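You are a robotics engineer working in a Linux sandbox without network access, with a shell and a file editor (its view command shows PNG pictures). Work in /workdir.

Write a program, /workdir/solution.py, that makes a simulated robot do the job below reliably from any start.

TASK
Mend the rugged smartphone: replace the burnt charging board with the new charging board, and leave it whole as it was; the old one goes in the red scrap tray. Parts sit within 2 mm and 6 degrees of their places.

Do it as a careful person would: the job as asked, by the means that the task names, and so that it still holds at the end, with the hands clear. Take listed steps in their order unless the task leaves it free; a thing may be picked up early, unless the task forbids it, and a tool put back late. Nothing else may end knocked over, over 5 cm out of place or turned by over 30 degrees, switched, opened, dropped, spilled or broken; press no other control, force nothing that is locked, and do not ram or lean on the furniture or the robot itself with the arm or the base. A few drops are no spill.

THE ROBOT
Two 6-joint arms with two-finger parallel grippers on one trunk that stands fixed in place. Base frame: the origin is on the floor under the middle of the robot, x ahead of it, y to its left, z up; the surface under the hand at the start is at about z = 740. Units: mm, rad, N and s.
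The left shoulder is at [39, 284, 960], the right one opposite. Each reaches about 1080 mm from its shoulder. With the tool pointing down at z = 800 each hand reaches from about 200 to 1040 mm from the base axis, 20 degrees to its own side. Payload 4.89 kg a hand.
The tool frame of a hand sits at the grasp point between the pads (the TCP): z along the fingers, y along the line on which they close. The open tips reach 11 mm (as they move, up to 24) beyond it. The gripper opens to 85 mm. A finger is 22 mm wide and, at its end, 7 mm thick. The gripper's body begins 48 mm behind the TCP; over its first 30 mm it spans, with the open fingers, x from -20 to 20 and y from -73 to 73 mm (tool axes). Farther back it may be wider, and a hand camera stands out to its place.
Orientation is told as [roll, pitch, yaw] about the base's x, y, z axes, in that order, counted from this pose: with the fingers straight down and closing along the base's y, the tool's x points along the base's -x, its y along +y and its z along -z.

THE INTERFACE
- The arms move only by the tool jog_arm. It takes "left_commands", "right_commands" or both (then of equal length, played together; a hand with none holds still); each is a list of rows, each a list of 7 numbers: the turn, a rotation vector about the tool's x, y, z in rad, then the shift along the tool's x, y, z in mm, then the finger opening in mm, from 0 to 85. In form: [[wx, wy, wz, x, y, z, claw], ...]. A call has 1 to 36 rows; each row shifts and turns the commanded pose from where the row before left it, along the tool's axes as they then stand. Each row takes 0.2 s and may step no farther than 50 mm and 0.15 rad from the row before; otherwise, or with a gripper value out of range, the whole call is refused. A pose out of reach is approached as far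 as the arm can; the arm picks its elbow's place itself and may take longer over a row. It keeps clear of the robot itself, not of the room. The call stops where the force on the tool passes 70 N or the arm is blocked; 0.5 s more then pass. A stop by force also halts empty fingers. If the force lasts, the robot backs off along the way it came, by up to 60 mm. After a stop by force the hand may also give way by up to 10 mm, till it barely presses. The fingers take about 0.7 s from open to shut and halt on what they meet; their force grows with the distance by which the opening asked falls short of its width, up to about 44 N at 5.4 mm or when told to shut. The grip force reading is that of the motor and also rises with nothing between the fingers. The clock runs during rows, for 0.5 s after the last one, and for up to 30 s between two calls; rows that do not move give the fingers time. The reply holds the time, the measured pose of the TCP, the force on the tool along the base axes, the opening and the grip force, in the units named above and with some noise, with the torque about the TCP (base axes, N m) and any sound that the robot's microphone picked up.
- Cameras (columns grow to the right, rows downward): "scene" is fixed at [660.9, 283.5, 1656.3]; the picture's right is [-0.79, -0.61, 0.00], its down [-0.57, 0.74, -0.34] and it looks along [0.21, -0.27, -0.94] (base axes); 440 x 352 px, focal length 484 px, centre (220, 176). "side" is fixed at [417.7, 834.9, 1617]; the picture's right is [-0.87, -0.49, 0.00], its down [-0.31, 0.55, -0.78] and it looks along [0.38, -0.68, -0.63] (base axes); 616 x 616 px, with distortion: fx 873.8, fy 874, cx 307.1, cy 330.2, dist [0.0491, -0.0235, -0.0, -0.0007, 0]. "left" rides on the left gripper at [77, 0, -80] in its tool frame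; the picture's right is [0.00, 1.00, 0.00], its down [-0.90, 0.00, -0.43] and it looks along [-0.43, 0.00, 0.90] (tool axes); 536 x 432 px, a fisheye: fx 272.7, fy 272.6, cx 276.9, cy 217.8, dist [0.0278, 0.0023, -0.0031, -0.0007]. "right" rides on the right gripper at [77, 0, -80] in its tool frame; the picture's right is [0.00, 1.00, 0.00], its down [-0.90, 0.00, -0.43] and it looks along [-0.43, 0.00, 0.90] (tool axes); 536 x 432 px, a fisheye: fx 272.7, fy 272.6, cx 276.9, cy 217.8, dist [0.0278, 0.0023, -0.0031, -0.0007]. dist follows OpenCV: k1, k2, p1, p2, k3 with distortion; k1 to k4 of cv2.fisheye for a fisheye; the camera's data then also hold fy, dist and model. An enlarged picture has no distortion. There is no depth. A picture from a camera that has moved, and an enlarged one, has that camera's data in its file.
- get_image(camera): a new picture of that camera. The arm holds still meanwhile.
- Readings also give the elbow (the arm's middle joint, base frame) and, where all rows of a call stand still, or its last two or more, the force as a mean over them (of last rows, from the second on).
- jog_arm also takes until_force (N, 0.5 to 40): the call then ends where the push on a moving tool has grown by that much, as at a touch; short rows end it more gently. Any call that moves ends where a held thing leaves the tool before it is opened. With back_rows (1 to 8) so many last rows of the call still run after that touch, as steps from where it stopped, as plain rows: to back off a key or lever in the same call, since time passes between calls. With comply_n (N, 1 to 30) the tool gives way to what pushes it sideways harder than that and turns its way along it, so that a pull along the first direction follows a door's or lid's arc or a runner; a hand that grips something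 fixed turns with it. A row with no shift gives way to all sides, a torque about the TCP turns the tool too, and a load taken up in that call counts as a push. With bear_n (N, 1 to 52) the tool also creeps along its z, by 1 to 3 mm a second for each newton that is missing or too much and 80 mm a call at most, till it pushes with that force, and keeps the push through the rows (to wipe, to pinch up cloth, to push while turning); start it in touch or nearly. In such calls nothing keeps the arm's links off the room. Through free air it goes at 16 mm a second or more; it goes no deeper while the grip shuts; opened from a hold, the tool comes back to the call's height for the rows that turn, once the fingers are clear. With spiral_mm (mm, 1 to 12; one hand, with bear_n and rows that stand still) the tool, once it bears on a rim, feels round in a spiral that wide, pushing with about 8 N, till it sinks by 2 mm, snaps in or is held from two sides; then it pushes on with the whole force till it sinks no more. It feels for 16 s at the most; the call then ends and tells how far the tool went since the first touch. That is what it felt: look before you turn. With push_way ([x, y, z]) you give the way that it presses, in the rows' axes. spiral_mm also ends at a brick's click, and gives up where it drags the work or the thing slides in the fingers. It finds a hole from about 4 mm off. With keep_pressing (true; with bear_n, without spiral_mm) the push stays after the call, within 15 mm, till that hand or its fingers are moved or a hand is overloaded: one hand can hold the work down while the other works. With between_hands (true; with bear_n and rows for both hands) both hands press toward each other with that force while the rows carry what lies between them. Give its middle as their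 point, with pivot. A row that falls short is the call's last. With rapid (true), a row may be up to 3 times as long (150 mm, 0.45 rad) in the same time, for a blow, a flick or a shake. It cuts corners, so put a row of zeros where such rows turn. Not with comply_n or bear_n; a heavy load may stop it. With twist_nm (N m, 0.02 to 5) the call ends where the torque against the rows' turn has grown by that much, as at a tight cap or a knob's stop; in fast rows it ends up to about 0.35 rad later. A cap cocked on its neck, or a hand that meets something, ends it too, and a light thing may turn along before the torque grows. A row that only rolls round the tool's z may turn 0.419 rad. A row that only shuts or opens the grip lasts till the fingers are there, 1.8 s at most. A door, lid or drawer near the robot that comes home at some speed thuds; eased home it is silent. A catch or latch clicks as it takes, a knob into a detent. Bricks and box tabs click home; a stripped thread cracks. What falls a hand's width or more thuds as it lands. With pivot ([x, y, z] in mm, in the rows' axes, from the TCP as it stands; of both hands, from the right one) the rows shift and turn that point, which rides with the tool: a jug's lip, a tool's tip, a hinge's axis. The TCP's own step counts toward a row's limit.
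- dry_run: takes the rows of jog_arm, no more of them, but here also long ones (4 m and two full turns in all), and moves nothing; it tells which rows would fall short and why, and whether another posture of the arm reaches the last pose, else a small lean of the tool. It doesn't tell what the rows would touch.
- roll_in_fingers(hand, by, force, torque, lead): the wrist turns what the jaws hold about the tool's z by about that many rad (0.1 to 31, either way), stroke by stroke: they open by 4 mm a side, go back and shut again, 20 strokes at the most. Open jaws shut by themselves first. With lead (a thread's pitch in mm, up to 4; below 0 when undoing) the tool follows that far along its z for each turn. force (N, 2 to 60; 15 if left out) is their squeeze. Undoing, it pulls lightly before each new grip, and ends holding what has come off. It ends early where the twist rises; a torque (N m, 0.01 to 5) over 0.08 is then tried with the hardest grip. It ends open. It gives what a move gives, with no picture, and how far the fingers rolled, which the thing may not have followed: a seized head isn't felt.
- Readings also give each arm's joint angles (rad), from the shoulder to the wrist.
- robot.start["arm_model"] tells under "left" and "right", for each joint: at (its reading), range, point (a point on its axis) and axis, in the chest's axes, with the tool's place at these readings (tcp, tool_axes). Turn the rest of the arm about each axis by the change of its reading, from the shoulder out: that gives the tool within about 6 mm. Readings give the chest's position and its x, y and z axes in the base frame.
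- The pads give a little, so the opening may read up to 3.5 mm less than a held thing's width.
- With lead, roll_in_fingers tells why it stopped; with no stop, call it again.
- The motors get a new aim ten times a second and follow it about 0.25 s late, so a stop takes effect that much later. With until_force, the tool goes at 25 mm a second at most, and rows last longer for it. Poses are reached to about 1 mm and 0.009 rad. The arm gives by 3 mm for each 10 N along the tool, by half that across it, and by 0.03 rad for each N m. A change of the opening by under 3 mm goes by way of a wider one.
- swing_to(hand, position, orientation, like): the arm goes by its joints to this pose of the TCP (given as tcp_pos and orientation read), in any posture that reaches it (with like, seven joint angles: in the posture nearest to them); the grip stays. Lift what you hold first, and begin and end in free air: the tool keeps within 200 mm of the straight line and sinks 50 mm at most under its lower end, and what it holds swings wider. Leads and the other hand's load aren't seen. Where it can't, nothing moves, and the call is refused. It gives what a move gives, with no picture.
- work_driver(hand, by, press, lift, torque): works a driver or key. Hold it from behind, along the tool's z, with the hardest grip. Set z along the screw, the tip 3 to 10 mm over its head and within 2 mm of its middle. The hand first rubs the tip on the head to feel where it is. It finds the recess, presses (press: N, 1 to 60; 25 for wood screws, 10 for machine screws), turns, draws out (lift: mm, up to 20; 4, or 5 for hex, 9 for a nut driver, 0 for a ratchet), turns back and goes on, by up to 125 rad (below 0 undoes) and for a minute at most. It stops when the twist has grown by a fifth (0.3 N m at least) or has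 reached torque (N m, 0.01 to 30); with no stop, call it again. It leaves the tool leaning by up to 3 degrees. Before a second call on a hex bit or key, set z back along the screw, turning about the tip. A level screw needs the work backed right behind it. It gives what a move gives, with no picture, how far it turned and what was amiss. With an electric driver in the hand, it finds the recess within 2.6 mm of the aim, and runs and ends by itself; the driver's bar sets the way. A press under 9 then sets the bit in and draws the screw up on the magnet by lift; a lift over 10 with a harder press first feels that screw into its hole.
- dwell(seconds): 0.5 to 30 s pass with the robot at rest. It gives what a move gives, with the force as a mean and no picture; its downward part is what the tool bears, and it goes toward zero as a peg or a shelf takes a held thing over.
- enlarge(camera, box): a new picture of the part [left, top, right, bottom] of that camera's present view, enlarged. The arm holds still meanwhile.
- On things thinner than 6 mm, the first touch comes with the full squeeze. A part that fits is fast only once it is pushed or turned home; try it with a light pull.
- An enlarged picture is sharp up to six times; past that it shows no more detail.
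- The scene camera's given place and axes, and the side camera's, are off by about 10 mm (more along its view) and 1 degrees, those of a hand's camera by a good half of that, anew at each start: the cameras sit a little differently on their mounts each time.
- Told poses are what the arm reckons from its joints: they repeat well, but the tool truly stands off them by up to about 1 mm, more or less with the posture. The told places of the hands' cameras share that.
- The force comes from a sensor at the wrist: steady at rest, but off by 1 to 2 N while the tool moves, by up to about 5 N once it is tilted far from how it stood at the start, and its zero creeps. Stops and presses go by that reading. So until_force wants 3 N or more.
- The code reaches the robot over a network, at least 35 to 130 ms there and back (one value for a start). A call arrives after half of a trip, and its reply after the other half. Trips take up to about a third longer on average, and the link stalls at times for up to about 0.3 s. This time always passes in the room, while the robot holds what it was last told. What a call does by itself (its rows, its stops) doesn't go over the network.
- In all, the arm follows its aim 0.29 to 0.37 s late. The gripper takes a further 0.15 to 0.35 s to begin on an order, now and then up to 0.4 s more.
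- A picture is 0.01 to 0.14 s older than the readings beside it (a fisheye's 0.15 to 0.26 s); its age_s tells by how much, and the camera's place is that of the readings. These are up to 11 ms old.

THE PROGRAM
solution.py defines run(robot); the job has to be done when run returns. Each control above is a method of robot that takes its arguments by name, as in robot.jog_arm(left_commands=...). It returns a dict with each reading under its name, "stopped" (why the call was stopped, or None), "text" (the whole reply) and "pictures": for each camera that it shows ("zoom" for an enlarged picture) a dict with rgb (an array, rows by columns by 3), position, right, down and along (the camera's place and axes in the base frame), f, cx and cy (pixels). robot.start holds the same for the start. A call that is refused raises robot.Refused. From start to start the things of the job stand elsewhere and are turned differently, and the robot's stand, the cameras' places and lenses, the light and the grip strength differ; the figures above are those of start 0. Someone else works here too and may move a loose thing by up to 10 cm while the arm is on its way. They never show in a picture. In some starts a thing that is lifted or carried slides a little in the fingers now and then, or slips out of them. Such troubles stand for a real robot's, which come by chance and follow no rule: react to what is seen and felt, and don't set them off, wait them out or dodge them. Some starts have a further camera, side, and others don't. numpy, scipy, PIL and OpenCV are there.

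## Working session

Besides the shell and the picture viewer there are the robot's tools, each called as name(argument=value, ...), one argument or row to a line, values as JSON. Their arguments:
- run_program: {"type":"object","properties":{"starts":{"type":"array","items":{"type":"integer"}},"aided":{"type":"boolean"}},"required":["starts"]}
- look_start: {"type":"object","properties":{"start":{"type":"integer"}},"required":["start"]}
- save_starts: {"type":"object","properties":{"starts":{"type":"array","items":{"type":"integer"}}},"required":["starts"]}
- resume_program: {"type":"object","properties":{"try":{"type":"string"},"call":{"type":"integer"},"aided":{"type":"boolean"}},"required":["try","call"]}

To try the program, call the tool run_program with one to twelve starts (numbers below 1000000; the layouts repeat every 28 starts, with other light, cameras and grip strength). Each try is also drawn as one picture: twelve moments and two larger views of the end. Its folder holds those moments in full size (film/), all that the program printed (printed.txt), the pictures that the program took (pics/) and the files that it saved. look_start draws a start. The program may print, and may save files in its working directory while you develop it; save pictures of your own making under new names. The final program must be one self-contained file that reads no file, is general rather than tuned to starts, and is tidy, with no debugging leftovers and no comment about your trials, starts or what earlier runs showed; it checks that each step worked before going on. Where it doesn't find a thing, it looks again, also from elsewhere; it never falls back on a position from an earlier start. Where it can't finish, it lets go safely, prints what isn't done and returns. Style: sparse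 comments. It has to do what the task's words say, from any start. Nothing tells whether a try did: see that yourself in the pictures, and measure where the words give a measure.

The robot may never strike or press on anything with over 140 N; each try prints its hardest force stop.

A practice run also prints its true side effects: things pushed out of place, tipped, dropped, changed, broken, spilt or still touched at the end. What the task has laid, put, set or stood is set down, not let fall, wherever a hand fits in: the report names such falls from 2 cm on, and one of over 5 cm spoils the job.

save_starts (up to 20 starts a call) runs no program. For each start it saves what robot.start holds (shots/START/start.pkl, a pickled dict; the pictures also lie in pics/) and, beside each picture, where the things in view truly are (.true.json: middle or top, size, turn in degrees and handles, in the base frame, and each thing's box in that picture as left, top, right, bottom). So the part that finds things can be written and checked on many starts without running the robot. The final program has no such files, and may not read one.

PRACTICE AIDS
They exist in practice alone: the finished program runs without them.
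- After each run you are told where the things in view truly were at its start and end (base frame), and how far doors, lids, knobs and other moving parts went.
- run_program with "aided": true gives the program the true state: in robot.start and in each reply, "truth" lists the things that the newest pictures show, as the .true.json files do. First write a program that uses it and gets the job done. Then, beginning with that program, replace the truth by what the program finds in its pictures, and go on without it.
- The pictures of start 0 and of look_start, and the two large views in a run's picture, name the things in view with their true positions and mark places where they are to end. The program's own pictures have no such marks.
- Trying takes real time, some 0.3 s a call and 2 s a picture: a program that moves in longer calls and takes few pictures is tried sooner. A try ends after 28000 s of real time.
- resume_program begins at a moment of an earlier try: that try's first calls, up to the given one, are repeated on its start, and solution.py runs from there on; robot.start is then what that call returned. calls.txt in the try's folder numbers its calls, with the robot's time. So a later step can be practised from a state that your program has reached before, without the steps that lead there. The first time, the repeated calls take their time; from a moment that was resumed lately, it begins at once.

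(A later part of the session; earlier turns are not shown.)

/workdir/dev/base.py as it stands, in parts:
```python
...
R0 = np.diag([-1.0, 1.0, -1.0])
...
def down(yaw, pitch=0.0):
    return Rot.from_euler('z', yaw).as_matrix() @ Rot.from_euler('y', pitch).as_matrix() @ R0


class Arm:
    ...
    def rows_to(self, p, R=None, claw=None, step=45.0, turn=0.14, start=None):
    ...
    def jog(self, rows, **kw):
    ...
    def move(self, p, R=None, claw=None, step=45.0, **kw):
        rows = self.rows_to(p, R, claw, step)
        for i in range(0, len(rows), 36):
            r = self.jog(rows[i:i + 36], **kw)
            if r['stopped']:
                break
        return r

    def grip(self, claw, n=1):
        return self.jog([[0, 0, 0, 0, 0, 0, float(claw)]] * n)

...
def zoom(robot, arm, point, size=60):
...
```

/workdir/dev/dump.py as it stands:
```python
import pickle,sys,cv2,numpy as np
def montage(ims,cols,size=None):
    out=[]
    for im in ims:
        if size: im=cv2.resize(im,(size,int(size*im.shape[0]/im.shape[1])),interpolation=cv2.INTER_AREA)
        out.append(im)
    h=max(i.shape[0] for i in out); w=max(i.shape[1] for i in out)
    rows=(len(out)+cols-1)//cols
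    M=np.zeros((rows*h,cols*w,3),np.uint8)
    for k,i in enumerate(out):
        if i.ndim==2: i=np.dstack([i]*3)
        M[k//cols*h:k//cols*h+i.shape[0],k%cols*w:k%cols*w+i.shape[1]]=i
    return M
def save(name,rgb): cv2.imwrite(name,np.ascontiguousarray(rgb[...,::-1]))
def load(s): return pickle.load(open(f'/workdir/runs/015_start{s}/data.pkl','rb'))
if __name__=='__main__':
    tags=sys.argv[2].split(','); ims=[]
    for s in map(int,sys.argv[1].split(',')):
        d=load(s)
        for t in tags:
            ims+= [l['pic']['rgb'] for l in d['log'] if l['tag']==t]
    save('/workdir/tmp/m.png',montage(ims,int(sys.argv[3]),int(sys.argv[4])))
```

```bash
cd /workdir; cat > dev/v0.py <<'E'
import math, pickle, sys
import numpy as np, cv2
from scipy.spatial.transform import Rotation as Rot
from scipy.ndimage import gaussian_filter1d
sys.path.insert(0,'/workdir/dev')
from dump import *

def rotv(w): return cv2.Rodrigues(np.asarray(w,float))[0]
def rz(a): return rotv([0,0,a])

def outline(l,w,r,n=6):
    pts=[]
    for k,(sx,sy) in enumerate([(1,1),(-1,1),(-1,-1),(1,-1)]):
        a=np.linspace(0,np.pi/2,n)+k*np.pi/2
        pts.append(np.c_[sx*(l/2-r)+r*np.cos(a),sy*(w/2-r)+r*np.sin(a)])
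    return np.vstack(pts)
def flat(l,w,r,z,x=0,y=0):
    o=outline(l,w,r); return np.c_[o+[x,y],np.full(len(o),z)]
def prism(l,w,r,z0,z1,b=0,x=0,y=0):
    if b==0: return np.vstack([flat(l,w,r,z0,x,y),flat(l,w,r,z1,x,y)])
    return np.vstack([flat(l-2*b,w-2*b,r-b,z0,x,y),flat(l,w,r,z0+b,x,y),flat(l,w,r,z1-b,x,y),flat(l-2*b,w-2*b,r-b,z1,x,y)])

class View:
    def __init__(s,pic):
        s.rgb=pic['rgb'].astype(np.float32); s.pos=np.array(pic['position'],float)
        A=np.array([pic['right'],pic['down'],pic['along']],float); u,_,vt=np.linalg.svd(A); s.axes=u@vt
        s.f=np.array([pic['f'],pic.get('fy',pic['f'])]); s.c=np.array([pic['cx'],pic['cy']])
        s.dist=pic['dist'] if pic.get('model')=='fisheye' else None
    def project(s,P,mount):
        v=((P-s.pos)@s.axes.T-mount[3:])@rotv(mount[:3])
        if s.dist is None: return s.c+s.f*v[:,:2]/v[:,2:]
        r=np.hypot(v[:,0],v[:,1])+1e-9; th=np.arctan2(r,v[:,2]); k=s.dist
        return s.c+s.f*v[:,:2]*(th*(1+k[0]*th**2+k[1]*th**4+k[2]*th**6+k[3]*th**8)/r)[:,None]
    def at(s,uv):
        m=uv.reshape(-1,uv.shape[-2],2).astype(np.float32)
        return cv2.remap(s.rgb,m[...,0],m[...,1],cv2.INTER_LINEAR,borderMode=cv2.BORDER_REPLICATE).reshape(*uv.shape[:-1],3)

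def ramp(v,a,b): return np.clip((v-a)/(b-a),0,1)
def hsv(c):
    h=cv2.cvtColor(c.astype(np.float32),cv2.COLOR_RGB2HSV); return h[...,0],h[...,1],h[...,2]
def band(h,a,b,soft): return ramp(h,a-soft,a)*ramp(h,b+soft,b)
def orange(c):
    h,s,v=hsv(c); return band(h,17,38,7)*ramp(s,0.45,0.65)*ramp(v,20,40)
def grey(c):
    h,s,v=hsv(c); return ramp(s,0.32,0.18)*ramp(v,35,60)
def dark(c): return 1-np.clip(c.mean(-1)/120,0,1)

def match(view,V,cue,mount,reach,gap=5.0,least=0.4):
    uv=view.project(V,mount)
    h=cv2.convexHull(uv.astype(np.float32),returnPoints=False)[:,0]
    a,b=h,np.roll(h,-1); d=uv[b]-uv[a]; L=np.linalg.norm(d,axis=1)+1e-9; cum=np.r_[0,np.cumsum(L)]
    s=np.arange(gap/2,cum[-1],max(gap,cum[-1]/160)); k=np.searchsorted(cum,s)-1; t=(s-cum[k])/L[k]
    q=uv[a[k]]+t[:,None]*d[k]; T=d[k]/L[k,None]; n=np.c_[T[:,1],-T[:,0]]
    n*=np.sign(((q-uv.mean(0))*n).sum(1))[:,None]
    w=int(reach)+5; o=np.arange(-w,w+1.0)
    G=q[:,None,None]+n[:,None,None]*o[None,:,None,None]+T[:,None,None]*np.array([-1.5,-.5,.5,1.5])[None,None,:,None]
    C=view.at(G).mean(2); m=cue(C)
    cs=np.c_[np.zeros(len(m)),np.cumsum(m,1)]; j=np.arange(4,len(o)-4)
    step=((cs[:,j]-cs[:,j-3])-(cs[:,j+4]-cs[:,j+1]))/3
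    best=(step-0.15*(o[j]/max(reach,1))**2).argmax(1); r=np.arange(len(m)); strength=step[r,best]; jb=j[best]
    dC=C[r,jb-3]-C[r,jb+3]; g=-(gaussian_filter1d(C,0.8,axis=1,order=1)*dC[:,None]).sum(2)
    near=np.abs(np.arange(len(o))[None]-jb[:,None])<=2
    p=np.where(near,g,-1e9).argmax(1); g0,g1,g2=g[r,p-1],g[r,p],g[r,p+1]
    off=o[p]+np.clip(0.5*(g2-g0)/np.maximum(2*g1-g0-g2,1e-6),-.7,.7)
    H,W=view.rgb.shape[:2]
    ok=(strength>least)&(q[:,0]>w)&(q[:,0]<W-w)&(q[:,1]>w)&(q[:,1]<H-w)
    return a[k][ok],b[k][ok],t[ok],n[ok],(q+n*off[:,None])[ok],len(q)

def fit(views,build,x0,sigma,reaches=(12,6,3,3),noise=0.5):
    x0=np.array(x0,float); x=x0.copy(); sigma=np.array(sigma,float); free=np.flatnonzero(sigma>0)
    for reach in reaches:
        M=[]
        for vi,view in enumerate(views):
            solids,mount=build(x,vi)
            M.append([match(view,V,cue,mount,reach) for V,cue in solids])
        def res(x):
            out=[]
            for vi,view in enumerate(views):
                solids,mount=build(x,vi)
                for (V,_),(a,b,t,n,q,_) in zip(solids,M[vi]):
                    if len(a):
                        uv=view.project(V,mount)
                        out.append(((uv[a]+(uv[b]-uv[a])*t[:,None]-q)*n).sum(1))
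            return np.concatenate(out)
        r=res(x); J=np.stack([(res(x+np.eye(len(x))[i]*sigma[i]*1e-3)-r)*1e3 for i in free],1)
        z0=(x-x0)[free]/sigma[free]; dz=np.zeros(len(free))
        for sc in np.geomspace(reach/2,max(0.5,reach/8),6):
            w=1/(1+((r+J@dz)/sc)**2)**2/noise**2
            Hs=J.T@(J*w[:,None])+np.eye(len(free))
            dz=-np.linalg.solve(Hs,J.T@(w*r)+z0)
        x[free]+=dz*sigma[free]
    r=res(x); sd=np.zeros(len(x)); sd[free]=np.sqrt(np.diag(np.linalg.inv(Hs)))*sigma[free]
    return x,sd,r,M

def draw(view,solids,mount,M=None,k=2):
    im=cv2.resize(np.clip(view.rgb,0,255).astype(np.uint8),None,fx=k,fy=k,interpolation=cv2.INTER_CUBIC)
    for V,_ in solids:
        uv=view.project(V,mount); h=cv2.convexHull(uv.astype(np.float32))[:,0]
        cv2.polylines(im,[np.round(((h+.5)*k-.5)*16).astype(np.int32)],True,(0,255,255),1,cv2.LINE_AA,4)
    for m in M or []:
        for q in m[4]: cv2.circle(im,tuple(np.round(((q+.5)*k-.5)*16).astype(int)),20,(255,0,255),-1,cv2.LINE_AA,4)
    return im
E
cat > dev/c1.py <<'E'
from v0 import *
np.set_printoptions(precision=3,suppress=True,linewidth=200)
corners=[(60,23),(60,-23),(-60,23),(-60,-23)]
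for s in (0,3,9,13,15,24):
    d=load(s); L={l['tag']:l for l in d['log']}; X,Y=d['X'],d['Y']
    tags=['y0','y90','y45','y-90','y-160','low','l','r','lean','in','roll','up','y0a','y0b','y90a','y90b','y-90a','y-90b','lowa','lowb']
    views=[View(L[t]['pic']) for t in tags]
    def build(x,vi):
        R=rz(x[9]); g=prism(x[10],x[10],x[11],772,781+x[13],x[12])
        return [((g+[cx,cy,0])@R.T+x[6:9],orange) for cx,cy in corners],x[:6]
    x0=[0]*6+[X,Y,0,0,15,5,0.5,0]
    x,sd,r,M=fit(views[:12],build,x0,[.02]*3+[8]*3+[5,5,0,.05,0,0,0,0],reaches=(30,20,10))
    x,sd,r,M=fit(views,build,x,[.02]*3+[8]*3+[5,5,3,.05,1,1,1,0],reaches=(6,3,3))
    print(s,'rot mrad',x[:3]*1e3,'t',x[3:6],'ph',x[6:9]-[X,Y,0],x[9]*1e3,'shape',x[10:],'rms',np.median(abs(r))*1.48,len(r))
    if s==0:
        save('/workdir/tmp/m.png',montage([draw(views[i],*build(x,i),M[i],1) for i in (0,1,8,12,14,18)],3))
    out=[]
    for i,t in enumerate(tags):
        y,sd,r,_=fit([views[i]],build,x,[0]*6+[2,2,0,0,0,0,0,0],reaches=(3,3))
        out.append(f'{t}:({y[6]-x[6]:.2f},{y[7]-x[7]:.2f})')
    print('   ',' '.join(out))
E
cd dev; time python3 c1.py
```

```text
0 rot mrad [ 0.547  3.228 -1.458] t [ 0.743  4.478 -4.297] ph [-0.043 -0.756  1.586] -2.3251873352909262 shape [14.915  4.987  0.281  0.   ] rms 0.7178015278363251 2163
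    y0:(0.04,0.34) y90:(0.07,-0.16) y45:(0.11,0.01) y-90:(-0.14,0.16) y-160:(-0.08,0.07) low:(0.33,-0.07) l:(0.02,0.66) r:(-0.17,-0.97) lean:(-0.00,0.33) in:(-0.28,-0.06) roll:(0.85,0.26) up:(0.01,-0.11) y0a:(0.10,0.14) y0b:(-0.06,0.05) y90a:(-0.00,-0.03) y90b:(-0.03,0.03) y-90a:(-0.10,0.04) y-90b:(0.04,0.18) lowa:(0.27,-0.08) lowb:(-0.11,-0.03)
3 rot mrad [ 2.787  3.735 -3.042] t [ 2.269  3.253 -6.184] ph [ 0.299 -0.523  1.197] 3.0574508194100147 shape [14.902  4.903  0.287  0.   ] rms 0.9847182783877931 2120
    y0:(0.61,1.34) y90:(0.05,-0.12) y45:(0.01,0.01) y-90:(-0.08,0.32) y-160:(-0.32,0.17) low:(-0.46,-0.07) l:(-0.02,0.75) r:(-0.67,-2.00) lean:(0.02,-0.32) in:(-1.08,0.34) roll:(-0.06,-0.05) up:(-0.10,0.35) y0a:(0.45,0.62) y0b:(0.06,-0.14) y90a:(0.02,-0.12) y90b:(-0.04,0.03) y-90a:(0.03,0.07) y-90b:(-0.06,-0.13) lowa:(-0.06,0.07) lowb:(0.14,0.10)
9 rot mrad [ 0.377 -0.012  8.677] t [9.043 1.419 2.542] ph [ 0.084 -0.303 -0.413] -4.030669784080782 shape [14.881  4.932  0.23   0.   ] rms 1.1119034119638551 2145
    y0:(0.35,1.91) y90:(0.10,-0.20) y45:(-0.06,0.02) y-90:(-0.18,0.16) y-160:(-0.03,0.08) low:(0.17,-0.19) l:(-0.00,0.10) r:(-0.05,-2.10) lean:(1.92,0.84) in:(-1.69,0.22) roll:(0.82,0.10) up:(0.21,0.85) y0a:(0.27,1.30) y0b:(0.07,0.18) y90a:(0.13,-0.22) y90b:(-0.09,-0.11) y-90a:(-0.07,0.21) y-90b:(-0.01,0.00) lowa:(0.01,-0.01) lowb:(0.27,-0.07)
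13 rot mrad [-3.636 -9.78  -4.409] t [2.631 1.69  6.236] ph [-0.145 -0.065  1.306] -1.054915938771194 shape [14.797  4.833  0.185  0.   ] rms 0.9096402594120093 2298
    y0:(-0.13,-0.06) y90:(0.06,-0.23) y45:(-0.02,-0.41) y-90:(-0.13,0.05) y-160:(-0.02,-0.04) low:(-0.05,-0.41) l:(0.10,0.32) r:(-0.34,-1.04) lean:(0.12,-0.03) in:(-0.53,0.12) roll:(0.38,0.63) up:(-0.04,0.10) y0a:(0.06,0.10) y0b:(-0.02,0.05) y90a:(-0.01,-0.08) y90b:(-0.03,-0.27) y-90a:(-0.04,-0.05) y-90b:(-0.06,0.06) lowa:(0.22,0.05) lowb:(0.31,0.14)
15 rot mrad [-6.513  9.075 15.128] t [6.772 3.629 5.226] ph [0.101 0.261 1.747] 0.3562223829820488 shape [14.921  5.01   0.237  0.   ] rms 1.09517538762009 2289
    y0:(0.42,0.94) y90:(0.06,-0.21) y45:(-0.08,-0.06) y-90:(-0.11,0.11) y-160:(0.17,-0.08) low:(0.18,-0.19) l:(0.09,1.51) r:(-0.69,-2.07) lean:(0.36,0.38) in:(-0.99,-0.10) roll:(0.68,0.38) up:(-0.27,-0.03) y0a:(0.47,0.83) y0b:(0.04,0.20) y90a:(0.01,-0.15) y90b:(-0.05,-0.15) y-90a:(-0.00,0.04) y-90b:(-0.06,0.04) lowa:(0.30,-0.03) lowb:(0.10,-0.05)
24 rot mrad [-2.481 14.448 -2.57 ] t [4.493 4.339 1.937] ph [-0.656  0.247  0.11 ] 0.9088057716883355 shape [14.887  4.958  0.241  0.   ] rms 0.8271732381590525 2224
    y0:(0.33,0.71) y90:(0.08,-0.12) y45:(0.09,-0.13) y-90:(-0.02,0.11) y-160:(0.01,0.32) low:(-0.04,-0.08) l:(0.29,0.79) r:(-0.06,-0.53) lean:(-0.03,-0.81) in:(-0.86,0.25) roll:(0.24,-0.10) up:(0.00,0.04) y0a:(0.01,-0.02) y0b:(-0.07,-0.03) y90a:(-0.10,0.03) y90b:(-0.01,-0.10) y-90a:(-0.01,-0.03) y-90b:(-0.03,0.18) lowa:(0.05,0.07) lowb:(-0.19,-0.04)
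real	0m6.315s
user	0m6.085s
sys	0m0.280s
```

View /workdir/tmp/m.png

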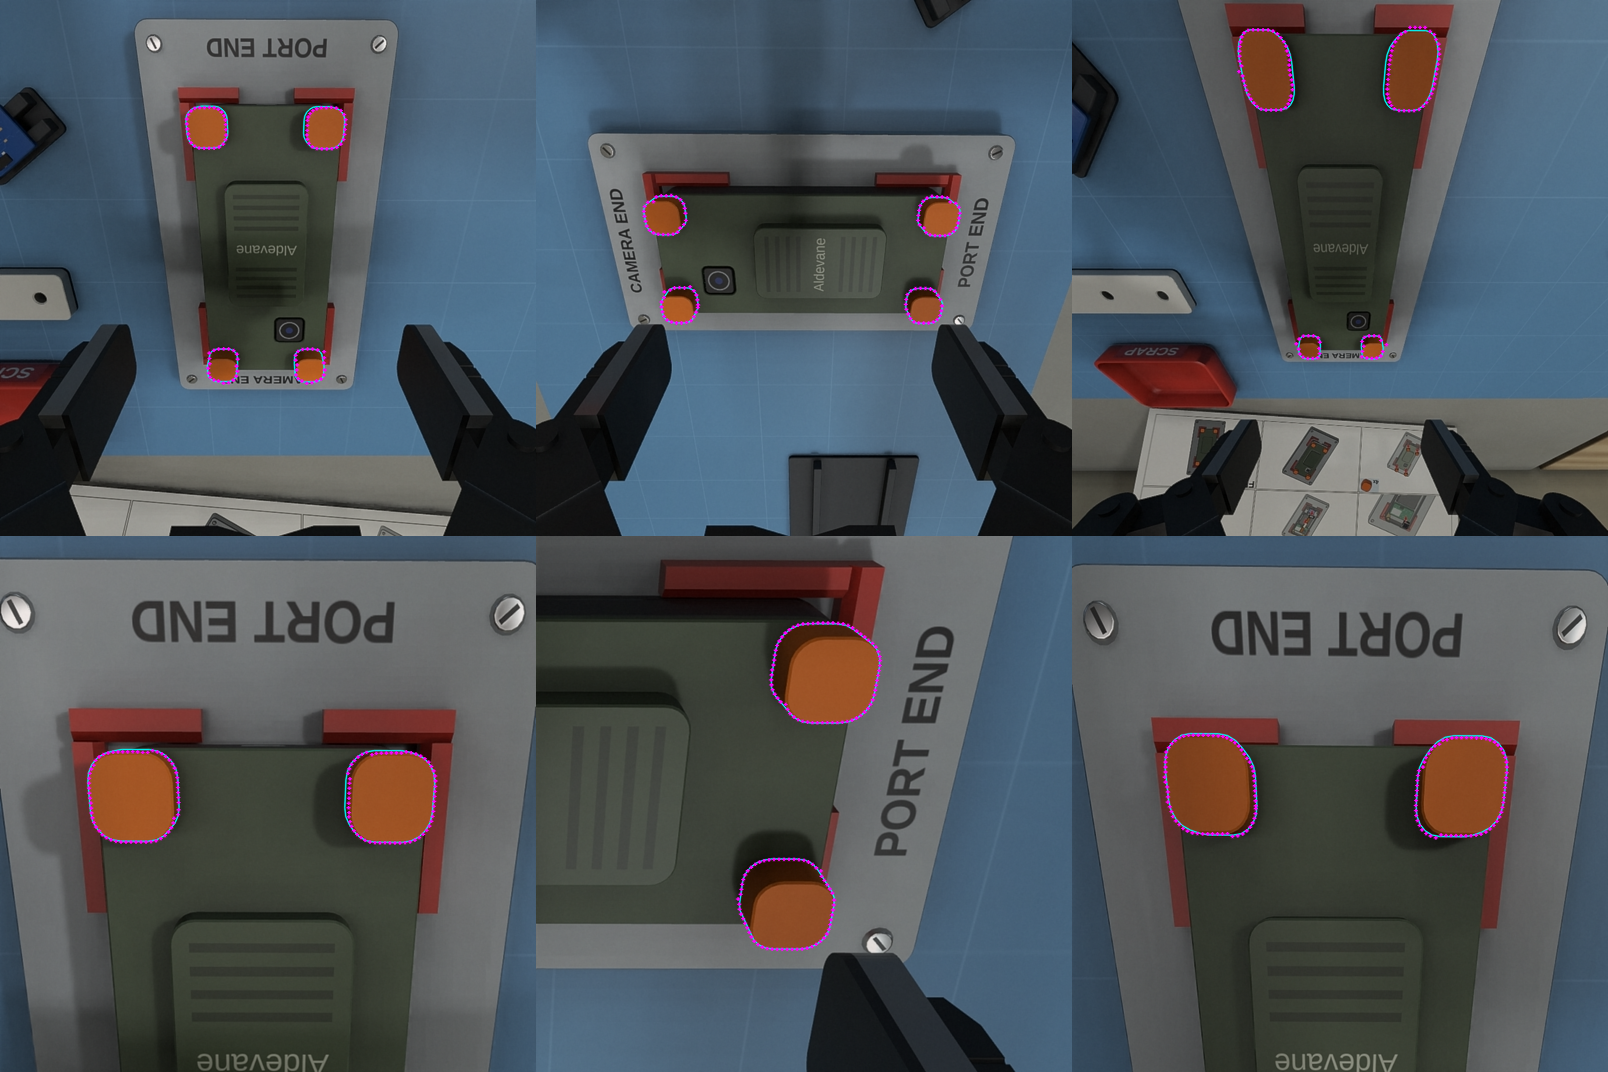

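```bash
cd /workdir/dev; cat > c2.py <<'E'
from v0 import *
np.set_printoptions(precision=3,suppress=True,linewidth=200)
corners=[(1,1),(1,-1),(-1,1),(-1,-1)]
for s in (0,3,9,13,15,24):
    d=load(s); L={l['tag']:l for l in d['log']}; X,Y=d['X'],d['Y']
    tags=['y0','y90','y45','y-90','y-160','low','l','r','lean','in','roll','up','y0a','y0b','y90a','y90b','y-90a','y-90b','lowa','lowb']
    views=[View(L[t]['pic']) for t in tags]
    for v in views: v.f0=v.f.copy()
    def build(x,vi):
        R=rz(x[9]); g=prism(x[10],x[10],x[11],772,781+x[13],x[12])
        views[vi].f=views[vi].f0*(1+x[16])
        return [((g+[cx*x[14],cy*x[15],0])@R.T+x[6:9],orange) for cx,cy in corners],x[:6]
    x0=[0]*6+[X,Y,0,0,15,5,0.3,0,60,23,0]
    x,sd,r,M=fit(views[:12],build,x0,[.02]*3+[8]*3+[5,5,0,.05,0,0,0,0,1,1,0],reaches=(30,20,10))
    x,sd,r,M=fit(views,build,x,[.02]*3+[8]*3+[5,5,3,.05,1,1,1,1,1,1,.01],reaches=(6,6,3,3,3))
    print(s,'rot mrad',x[:3]*1e3,'t',x[3:6],'ph',x[6:9]-[X,Y,0],x[9]*1e3,'shape',x[10:],'rms',np.median(abs(r))*1.48,len(r))
    out=[]
    for i,t in enumerate(tags):
        y,sd,r,_=fit([views[i]],build,x,[0]*6+[2,2]+[0]*9,reaches=(3,3))
        out.append(f'{t}:({y[6]-x[6]:.2f},{y[7]-x[7]:.2f})')
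    print('   ',' '.join(out))
E
time python3 c2.py
```

```text
0 rot mrad [-0.945  2.605 -0.81 ] t [ 0.867  3.636 -4.431] ph [-0.06  -0.742  0.254] -2.4850848083035917 shape [15.071  5.04   0.274  0.017 60.508 23.316 -0.001] rms 0.49767918658046245 2165
    y0:(0.03,0.33) y90:(0.08,-0.16) y45:(0.11,-0.03) y-90:(-0.12,0.10) y-160:(-0.06,0.07) low:(0.05,-0.08) l:(-0.18,0.21) r:(-0.15,-0.58) lean:(-0.00,0.36) in:(-0.05,-0.12) roll:(0.89,-0.08) up:(-0.04,-0.14) y0a:(0.09,0.07) y0b:(0.06,0.01) y90a:(0.00,0.01) y90b:(-0.02,0.01) y-90a:(-0.06,-0.10) y-90b:(0.07,0.04) lowa:(-0.02,-0.06) lowb:(-0.14,-0.06)
3 rot mrad [ 4.309  4.184 -3.186] t [ 2.219  3.293 -6.087] ph [ 0.287 -0.507  0.704] 3.5404951284915214 shape [15.053  4.964  0.22   0.05  60.747 23.374 -0.011] rms 0.8911671232896616 2121
    y0:(0.72,1.37) y90:(0.05,-0.16) y45:(0.09,0.02) y-90:(-0.08,0.26) y-160:(-0.39,0.04) low:(-0.47,-0.21) l:(-0.11,0.11) r:(-0.64,-1.49) lean:(0.02,-0.57) in:(-0.30,0.33) roll:(-0.02,0.06) up:(-0.56,0.37) y0a:(0.52,0.67) y0b:(0.18,-0.21) y90a:(0.00,-0.10) y90b:(0.01,0.04) y-90a:(0.01,0.04) y-90b:(-0.02,-0.21) lowa:(-0.06,0.01) lowb:(0.08,0.12)
9 rot mrad [ 2.278 -1.622  7.891] t [ 9.378  3.403 -1.641] ph [ 0.017 -0.282  3.506] -4.880970060931546 shape [14.944  4.888  0.286  0.186 60.303 23.243 -0.001] rms 0.955335994742988 2196
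    y0:(0.41,1.74) y90:(0.13,-0.12) y45:(-0.01,-0.05) y-90:(-0.13,0.17) y-160:(0.09,-0.01) low:(0.15,-0.18) l:(-0.03,-0.26) r:(-0.01,-1.94) lean:(-0.02,1.06) in:(-0.35,0.25) roll:(0.66,1.72) up:(0.03,0.83) y0a:(0.31,1.08) y0b:(-0.01,0.28) y90a:(0.25,-0.27) y90b:(-0.02,-0.00) y-90a:(-0.01,0.01) y-90b:(0.01,-0.07) lowa:(-0.00,0.00) lowb:(0.23,-0.05)
13 rot mrad [-4.042 -8.68  -5.749] t [2.446 0.858 6.683] ph [-0.173 -0.081 -0.246] 0.8712857791189169 shape [15.053  4.99   0.31   0.017 60.429 23.326 -0.001] rms 0.6139317736206815 2300
    y0:(-0.21,-0.18) y90:(0.11,-0.23) y45:(-0.03,-0.46) y-90:(-0.11,0.06) y-160:(0.07,0.02) low:(-0.27,-0.57) l:(0.03,-0.11) r:(-0.47,-0.72) lean:(0.14,-0.27) in:(-0.48,0.22) roll:(0.33,0.19) up:(-0.16,0.13) y0a:(-0.04,0.04) y0b:(-0.03,0.04) y90a:(0.03,0.01) y90b:(0.01,-0.30) y-90a:(-0.01,-0.07) y-90b:(-0.04,-0.07) lowa:(-0.00,0.01) lowb:(0.19,0.06)
15 rot mrad [-3.981  9.725 14.56 ] t [6.833 2.843 5.889] ph [ 0.086  0.208 -1.069] 1.0673923957321025 shape [15.232  5.033  0.179  0.048 61.401 23.659 -0.012] rms 0.5885567634833225 2278
    y0:(0.58,0.94) y90:(0.08,-0.07) y45:(0.03,0.10) y-90:(-0.11,0.13) y-160:(0.10,-0.16) low:(-0.10,-0.19) l:(-0.16,0.24) r:(-0.61,-0.87) lean:(0.51,0.64) in:(-0.07,-0.00) roll:(0.84,0.05) up:(-0.83,0.11) y0a:(0.65,0.94) y0b:(0.14,0.29) y90a:(-0.00,0.01) y90b:(0.01,0.02) y-90a:(0.01,-0.04) y-90b:(-0.00,0.01) lowa:(-0.01,-0.00) lowb:(0.03,-0.06)
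24 rot mrad [-1.347 14.33  -0.809] t [4.568 4.318 2.038] ph [-0.661  0.256 -0.436] -0.5216043439501502 shape [14.982  4.96   0.215  0.002 60.471 23.306 -0.006] rms 0.6836546875276838 2222
    y0:(0.39,0.66) y90:(0.05,-0.06) y45:(0.11,-0.10) y-90:(-0.01,0.06) y-160:(-0.01,0.20) low:(-0.11,-0.11) l:(0.12,0.30) r:(0.06,-0.13) lean:(-0.07,-0.64) in:(-0.45,0.10) roll:(0.36,-0.12) up:(-0.24,0.10) y0a:(0.05,-0.01) y0b:(-0.03,-0.02) y90a:(-0.15,0.21) y90b:(-0.00,0.01) y-90a:(-0.01,-0.17) y-90b:(0.04,0.05) lowa:(-0.01,0.08) lowb:(-0.21,-0.04)
real	0m8.775s
user	0m8.801s
sys	0m0.160s
```

```bash
cd /workdir; cat > dev/e2.py <<'E'

def run(robot):
    import pickle
    L = Arm(robot, 'left')
    T = {t['name']: t for t in robot.start['truth']}
    X, Y = T['rugged phone frame']['centre'][:2]
    log = []
    def go(p, R=None, settle=3):
        rows = L.rows_to(p, R)
        L.jog(rows + [[0, 0, 0, 0, 0, 0, L.claw]] * settle)
    def shot(tag, point=None, size=170):
        r = zoom(robot, L, point, size) if point is not None else robot.get_image(camera='left')
        pic = r['pictures']['zoom' if point is not None else 'left']
        log.append(dict(tag=tag, pic=pic, p=L.p.copy(), R=L.R.copy(), opening=L.opening))
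    C = [X, Y, 772]
    roll = lambda a: Rot.from_euler('x', a).as_matrix() @ R0
    go([X - 60, Y - 60, 1000], down(0))
    for tag, p, R in [('y0', [10, 0, 850], down(0)), ('y90', [0, 0, 840], down(1.57)), ('y-90', [0, 0, 840], down(-1.57)),
                      ('low', [20, 0, 820], down(0)), ('l', [20, 60, 850], down(0)), ('r', [0, -50, 850], down(0)),
                      ('lean', [50, 0, 860], down(0, -0.3)), ('up', [0, 0, 920], down(0))]:
        go([X + p[0], Y + p[1], p[2]], R)
        shot(tag, C, 160)
        if tag in ('y90', 'y-90', 'low'):
            shot(tag + 'a', [X - 58, Y, 775], 80); shot(tag + 'b', [X + 58, Y, 775], 80)
    pickle.dump(dict(log=log, truth=robot.start['truth'], X=X, Y=Y), open('data.pkl', 'wb'))
    if robot.start['left_tcp_pos'][0] > 600:
        def e(tag): print(tag, np.round(L.p - L.cp, 1), np.round(Rot.from_matrix(L.R @ L.cR.T).as_rotvec() * 1e3), L.last['time_s'])
        go([X, Y, 850], settle=0); e('move')
        for i in range(3): L.grip(85); e('still')
        for i in range(4): go(L.cp + [0.3, 0, 0], settle=0); e('x.3')
        for i in range(4): go(L.cp + [0, 0.15, 0], settle=0); e('y.15')
        for i in range(6): go(L.cp + [0, 0, -1], settle=0); e('z-1')
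        for i in range(3): go(L.cp + [0, 0, -5], settle=0); e('z-5')
        for i in range(3): go(L.cp + [0, 0, 5], settle=0); e('z+5')
        for i in range(3): go(L.cp + [0, 0, -5], settle=2); e('z-5s')
E
cat dev/base.py dev/e2.py > solution.py
```

```text
(no output)
```

run_program(
  starts=[3,9,15],
  aided=true,
)

```text
start 3: the program ran to its end; ended at 28 s after 23 calls; force stops 0; side effects: none; picture: runs/016_start3/film.png
truly, at the start (base frame, mm): charging board middle [775.0, -98.0, 753.0], turned -127.0 degrees; back cover middle [837.0, 50.0, 774.0], turned -90.0 degrees; rugged phone frame middle [837.0, 50.0, 763.0], turned -90.0 degrees; camera module middle [878.0, 62.0, 768.0], turned -90.0 degrees; corner guard middle [897.0, 73.0, 774.0], turned -90.0 degrees; corner guard middle [897.0, 27.0, 774.0], turned -90.0 degrees; corner guard middle [777.0, 73.0, 774.0], turned -90.0 degrees; corner guard middle [777.0, 27.0, 774.0], turned -90.0 degrees; red scrap tray top [962.0, -120.0, 744.0], turned -90.0 degrees; spares rest middle [775.0, -98.0, 745.0], turned -127.0 degrees; pin block middle [872.0, -140.0, 745.0], turned -90.0 degrees; cover rest middle [797.0, 295.0, 745.0], turned -90.0 degrees; scrap tray middle [962.0, -120.0, 752.0], turned -90.0 degrees; yellow lead middle [731.0, -517.0, 742.0]
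truly, at the end (base frame, mm): charging board middle [775.0, -98.0, 753.0], turned -127.0 degrees; back cover middle [837.0, 50.0, 774.0], turned -90.0 degrees; rugged phone frame middle [837.0, 50.0, 763.0], turned -90.0 degrees; main board middle [876.0, 50.0, 761.0], turned -90.0 degrees; camera module middle [878.0, 62.0, 768.0], turned -90.0 degrees; corner guard middle [897.0, 73.0, 774.0], turned -90.0 degrees; corner guard middle [897.0, 27.0, 774.0], turned -90.0 degrees; corner guard middle [777.0, 73.0, 774.0], turned -90.0 degrees; corner guard middle [777.0, 27.0, 774.0], turned -90.0 degrees; red scrap tray top [962.0, -120.0, 744.0], turned -90.0 degrees; spares rest middle [775.0, -98.0, 745.0], turned -127.0 degrees; pin block middle [872.0, -140.0, 745.0], turned -90.0 degrees; scrap tray middle [962.0, -120.0, 752.0], turned -90.0 degrees; leaflet middle [1122.0, -7.0, 873.0], turned -90.0 degrees; cover rest middle [797.0, 295.0, 745.0], turned -90.0 degrees; yellow lead middle [731.0, -517.0, 742.0]

start 9: the program ran to its end; ended at 53 s after 50 calls; force stops 0; side effects: none; picture: runs/016_start9/film.png
truly, at the start (base frame, mm): charging board middle [867.0, 109.0, 753.0], turned -94.0 degrees; back cover middle [887.0, 200.0, 774.0], turned -90.0 degrees; rugged phone frame middle [887.0, 200.0, 763.0], turned -90.0 degrees; camera module middle [928.0, 212.0, 768.0], turned -90.0 degrees; corner guard middle [947.0, 223.0, 774.0], turned -90.0 degrees; corner guard middle [947.0, 177.0, 774.0], turned -90.0 degrees; corner guard middle [827.0, 223.0, 774.0], turned -90.0 degrees; corner guard middle [827.0, 177.0, 774.0], turned -90.0 degrees; red scrap tray top [723.0, 159.0, 744.0], turned -96.0 degrees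; cover rest middle [847.0, 445.0, 745.0], turned -90.0 degrees; scrap tray middle [723.0, 159.0, 752.0], turned -96.0 degrees; pin block middle [922.0, 10.0, 745.0], turned -90.0 degrees; spares rest middle [867.0, 109.0, 745.0], turned -94.0 degrees; yellow lead middle [781.0, -367.0, 742.0]; yellow small plug middle [899.0, -344.0, 744.0], turned -90.0 degrees
truly, at the end (base frame, mm): charging board middle [867.0, 109.0, 753.0], turned -94.0 degrees; back cover middle [887.0, 200.0, 774.0], turned -90.0 degrees; rugged phone frame middle [887.0, 200.0, 763.0], turned -90.0 degrees; main board middle [926.0, 200.0, 761.0], turned -90.0 degrees; camera module middle [928.0, 212.0, 768.0], turned -90.0 degrees; corner guard middle [947.0, 223.0, 774.0], turned -90.0 degrees; corner guard middle [947.0, 177.0, 774.0], turned -90.0 degrees; corner guard middle [827.0, 223.0, 774.0], turned -90.0 degrees; corner guard middle [827.0, 177.0, 774.0], turned -90.0 degrees; red scrap tray top [723.0, 159.0, 744.0], turned -96.0 degrees; spares rest middle [867.0, 109.0, 745.0], turned -94.0 degrees; scrap tray middle [723.0, 159.0, 752.0], turned -96.0 degrees; pin block middle [922.0, 10.0, 745.0], turned -90.0 degrees; cover rest middle [847.0, 445.0, 745.0], turned -90.0 degrees; leaflet middle [1201.0, 189.0, 873.0], turned -89.0 degrees; yellow lead middle [781.0, -367.0, 742.0]
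move [-0.4 -0.5  0.2] [-2. -0.  2.] 27.9
still [-0.3 -0.4  0.4] [-2. -0.  2.] 28.9
still [-0.3 -0.5  0.4] [-2. -0.  2.] 29.8
still [-0.3 -0.5  0.4] [-2. -0.  2.] 30.7
x.3 [-0.6 -0.5  0.4] [-2. -0.  2.] 31.6
x.3 [ 0.2 -0.2  0.4] [-2. -0.  2.] 32.6
x.3 [-0.2 -0.3  0.3] [-2. -0.  2.] 33.5
x.3 [-0.4 -0.3  0.3] [-2. -0.  2.] 34.4
y.15 [-0.4 -0.4  0.3] [-2. -0.  2.] 35.4
y.15 [-0.4 -0.6  0.3] [-2. -0.  2.] 36.4
y.15 [-0.4 -0.8  0.3] [-2. -0.  2.] 37.3
y.15 [0.1 0.6 0.4] [-2. -0.  2.] 38.2
z-1 [0.1 0.5 0.6] [-2. -0.  2.] 39.2
z-1 [0.  0.5 0.4] [-2. -0.  2.] 40.1
z-1 [0.1 0.4 0.1] [-2. -0.  2.] 41.0
z-1 [0.2 0.6 0.1] [-2. -0.  2.] 41.9
z-1 [0.3 0.3 0.1] [-2. -0.  2.] 42.9
z-1 [ 0.   0.4 -0. ] [-2. -0.  2.] 43.8
z-5 [-0.1  0.6 -0.3] [-2. -0.  2.] 44.7
z-5 [-0.1  0.3 -0.1] [-2. -0.  2.] 45.6
z-5 [0.3 0.3 0.2] [-2. -0.  2.] 46.6
z+5 [-0.1  0.2  0.3] [-2. -0.  2.] 47.5
z+5 [0.  0.2 0.3] [-2. -0.  2.] 48.4
z+5 [0.1 0.3 0.7] [-2. -2.  2.] 49.3
z-5s [-0.1  0.2  0.1] [-2. -0.  2.] 50.7
z-5s [-0.1  0.2 -0.2] [-2. -0.  2.] 52.0
z-5s [ 0.   0.2 -0. ] [-2. -0.  2.] 53.3

start 15: the program ran to its end; ended at 27 s after 23 calls; force stops 0; side effects: none; picture: runs/016_start15/film.png
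truly, at the start (base frame, mm): charging board middle [616.0, -2.0, 753.0], turned -56.0 degrees; back cover middle [787.0, 100.0, 774.0], turned -90.0 degrees; rugged phone frame middle [787.0, 100.0, 763.0], turned -90.0 degrees; camera module middle [828.0, 112.0, 768.0], turned -90.0 degrees; corner guard middle [847.0, 123.0, 774.0], turned -90.0 degrees; corner guard middle [847.0, 77.0, 774.0], turned -90.0 degrees; corner guard middle [727.0, 123.0, 774.0], turned -90.0 degrees; corner guard middle [727.0, 77.0, 774.0], turned -90.0 degrees; red scrap tray top [912.0, -70.0, 744.0], turned -90.0 degrees; cover rest middle [747.0, 345.0, 745.0], turned -90.0 degrees; spares rest middle [616.0, -2.0, 745.0], turned -56.0 degrees; pin block middle [822.0, -90.0, 745.0], turned -90.0 degrees; yellow lead middle [681.0, -467.0, 742.0]
truly, at the end (base frame, mm): charging board middle [616.0, -2.0, 753.0], turned -56.0 degrees; back cover middle [787.0, 100.0, 774.0], turned -90.0 degrees; rugged phone frame middle [787.0, 100.0, 763.0], turned -90.0 degrees; main board middle [826.0, 100.0, 761.0], turned -90.0 degrees; camera module middle [828.0, 112.0, 768.0], turned -90.0 degrees; corner guard middle [847.0, 123.0, 774.0], turned -90.0 degrees; corner guard middle [847.0, 77.0, 774.0], turned -90.0 degrees; corner guard middle [727.0, 123.0, 774.0], turned -90.0 degrees; corner guard middle [727.0, 77.0, 774.0], turned -90.0 degrees; red scrap tray top [912.0, -70.0, 744.0], turned -90.0 degrees; pin block middle [822.0, -90.0, 745.0], turned -90.0 degrees; spares rest middle [616.0, -2.0, 745.0], turned -56.0 degrees; scrap tray middle [912.0, -70.0, 752.0], turned -90.0 degrees; cover rest middle [747.0, 345.0, 745.0], turned -90.0 degrees; leaflet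 middle [1107.0, 44.0, 873.0], turned -96.0 degrees; yellow lead middle [681.0, -467.0, 742.0]
```

```bash
cd /workdir; cat > dev/e3.py <<'E'

def run(robot):
    import pickle
    L = Arm(robot, 'left')
    X, Y = 787, 100
    log = []
    def rec(tag):
        log.append(dict(tag=tag, cp=L.cp.copy(), cR=L.cR.copy(), p=L.p.copy(), R=L.R.copy(), q=L.last['left_joint angles']))
    L.move([X, Y, 850], down(0)); L.grip(85); rec('start')
    for tag, d, n in [('y+', [0, .15, 0], 24), ('y-', [0, -.15, 0], 24), ('x+', [.15, 0, 0], 16), ('x-', [-.15, 0, 0], 16), ('z-', [0, 0, -.25], 16)]:
        for i in range(n):
            L.move(L.cp + d); rec(tag)
    for tag, w, n in [('r+', [.0005, 0, 0], 12), ('r-', [-.0005, 0, 0], 12), ('p+', [0, .0005, 0], 12), ('p-', [0, -.0005, 0], 12)]:
        for i in range(n):
            Q = Rot.from_rotvec(w).as_matrix()
            c = L.cp - 242 * L.cR[:, 2]
            L.move(c + Q @ (L.cp - c), Q @ L.cR); rec(tag)
    pickle.dump(log, open('data.pkl', 'wb'))
E
cat dev/base.py dev/e3.py > solution.py
cd dev; cat > c2.py <<'E'
from v0 import *
np.set_printoptions(precision=3,suppress=True,linewidth=200)
corners=[(1,1),(1,-1),(-1,1),(-1,-1)]
for s in (3,9,15):
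    d=pickle.load(open(f'/workdir/runs/016_start{s}/data.pkl','rb')); L={l['tag']:l for l in d['log']}; X,Y=d['X'],d['Y']
    tags=sorted(L,key=lambda t:t[-1] in 'ab')
    views=[View(L[t]['pic']) for t in tags]
    for v in views: v.f0=v.f.copy()
    def build(x,vi):
        R=rz(x[9]); g=prism(x[10],x[10],x[11],772,781+x[13],x[12])
        views[vi].f=views[vi].f0*(1+x[16])
        return [((g+[cx*x[14],cy*x[15],0])@R.T+x[6:9],orange) for cx,cy in corners],x[:6]
    x0=[0]*6+[X,Y,0,0,15,5,0.3,0,60,23,0]
    x,sd,r,M=fit(views[:8],build,x0,[.02]*3+[8]*3+[5,5,0,.05,0,0,0,0,1,1,0],reaches=(30,20,10))
    x,sd,r,M=fit(views,build,x,[.02]*3+[8]*3+[5,5,3,.05,1,1,1,1,1,1,.01],reaches=(6,6,3,3,3))
    print(s,'rot mrad',x[:3]*1e3,'t',x[3:6],'ph',x[6:9]-[X,Y,0],x[9]*1e3,'shape',x[10:],'rms',np.median(abs(r))*1.48,len(r))
    out=[]
    for i,t in enumerate(tags):
        y,sd,r,_=fit([views[i]],build,x,[0]*6+[2,2]+[0]*9,reaches=(3,3))
        out.append(f'{t}:({y[6]-x[6]:.2f},{y[7]-x[7]:.2f})')
    print('   ',' '.join(out))
E
python3 c2.py
```

```text
3 rot mrad [ 1.441  0.007 -0.975] t [ 2.985  2.525 -4.392] ph [ 0.207 -0.467  0.648] 1.3176633204091075 shape [14.931  4.988  0.272 -0.164 59.942 23.086 -0.008] rms 0.4959478140104378 1818
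    y0:(-0.19,-0.27) y90:(0.05,-0.01) y-90:(-0.02,0.09) low:(-0.08,-0.14) l:(-0.11,0.03) r:(0.00,-0.03) lean:(0.14,-0.59) up:(-0.17,-0.11) y90a:(0.00,0.01) y90b:(0.02,0.11) y-90a:(0.04,0.01) y-90b:(0.08,-0.11) lowa:(-0.00,0.00) lowb:(-0.19,-0.01)
9 rot mrad [0.828 1.98  3.631] t [8.837 1.564 1.055] ph [ 0.044 -0.248  0.078] 0.11570272746627722 shape [15.076  5.064  0.415  0.085 60.27  23.245  0.   ] rms 0.3600412621220278 1880
    y0:(0.08,-0.07) y90:(0.02,-0.06) y-90:(-0.03,0.07) low:(-0.01,-0.02) l:(0.16,-0.06) r:(0.21,-0.09) lean:(-0.00,-0.03) up:(-0.08,-0.05) y90a:(-0.03,-0.01) y90b:(-0.00,0.01) y-90a:(0.00,0.03) y-90b:(-0.01,-0.02) lowa:(0.01,0.03) lowb:(0.51,0.07)
15 rot mrad [-7.347 10.342 14.825] t [6.744 2.612 6.614] ph [0.175 0.237 0.205] 0.5954224171264749 shape [15.622  5.31   0.304 -0.669 60.173 23.197 -0.003] rms 0.3941161541307982 1951
    y0:(0.02,-0.30) y90:(-0.06,0.04) y-90:(0.19,-0.06) low:(0.19,-0.27) l:(0.23,0.00) r:(0.07,-0.25) lean:(-0.24,-0.43) up:(-0.06,-0.12) y90a:(-0.16,0.14) y90b:(-0.06,0.22) y-90a:(0.20,-0.24) y-90b:(-0.16,-0.23) lowa:(0.25,-0.20) lowb:(-0.05,-0.22)
```

run_program(
  starts=[0],
)

```text
start 0: the program ran to its end; ended at 153 s after 146 calls; force stops 0; side effects: none; picture: runs/017_start0/film.png
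truly, at the start (base frame, mm): charging board middle [736.0, -25.0, 753.0], turned -55.0 degrees; back cover middle [787.0, 100.0, 774.0], turned -90.0 degrees; rugged phone frame middle [787.0, 100.0, 763.0], turned -90.0 degrees; camera module middle [828.0, 112.0, 768.0], turned -90.0 degrees; corner guard middle [847.0, 123.0, 774.0], turned -90.0 degrees; corner guard middle [847.0, 77.0, 774.0], turned -90.0 degrees; corner guard middle [727.0, 123.0, 774.0], turned -90.0 degrees; corner guard middle [727.0, 77.0, 774.0], turned -90.0 degrees; red scrap tray top [912.0, -70.0, 744.0], turned -90.0 degrees; spares rest middle [736.0, -25.0, 745.0], turned -55.0 degrees; yellow lead middle [681.0, -467.0, 742.0]; pin block middle [822.0, -90.0, 745.0], turned -90.0 degrees; cover rest middle [747.0, 345.0, 745.0], turned -90.0 degrees; yellow small plug middle [799.0, -444.0, 744.0], turned -90.0 degrees; yellow wide plug middle [799.0, -492.0, 744.0], turned -90.0 degrees
truly, at the end (base frame, mm): charging board middle [736.0, -25.0, 753.0], turned -55.0 degrees; back cover middle [787.0, 100.0, 774.0], turned -90.0 degrees; rugged phone frame middle [787.0, 100.0, 763.0], turned -90.0 degrees; camera module middle [828.0, 112.0, 768.0], turned -90.0 degrees; corner guard middle [847.0, 123.0, 774.0], turned -90.0 degrees; corner guard middle [847.0, 77.0, 774.0], turned -90.0 degrees; corner guard middle [727.0, 123.0, 774.0], turned -90.0 degrees; corner guard middle [727.0, 77.0, 774.0], turned -90.0 degrees; red scrap tray top [912.0, -70.0, 744.0], turned -90.0 degrees; spares rest middle [736.0, -25.0, 745.0], turned -55.0 degrees; pin block middle [822.0, -90.0, 745.0], turned -90.0 degrees; scrap tray middle [912.0, -70.0, 752.0], turned -90.0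 degrees; cover rest middle [747.0, 345.0, 745.0], turned -90.0 degrees; leaflet middle [1104.0, 49.0, 873.0], turned -98.0 degrees; yellow lead middle [681.0, -467.0, 742.0]; yellow small plug middle [799.0, -444.0, 744.0], turned -90.0 degrees
```

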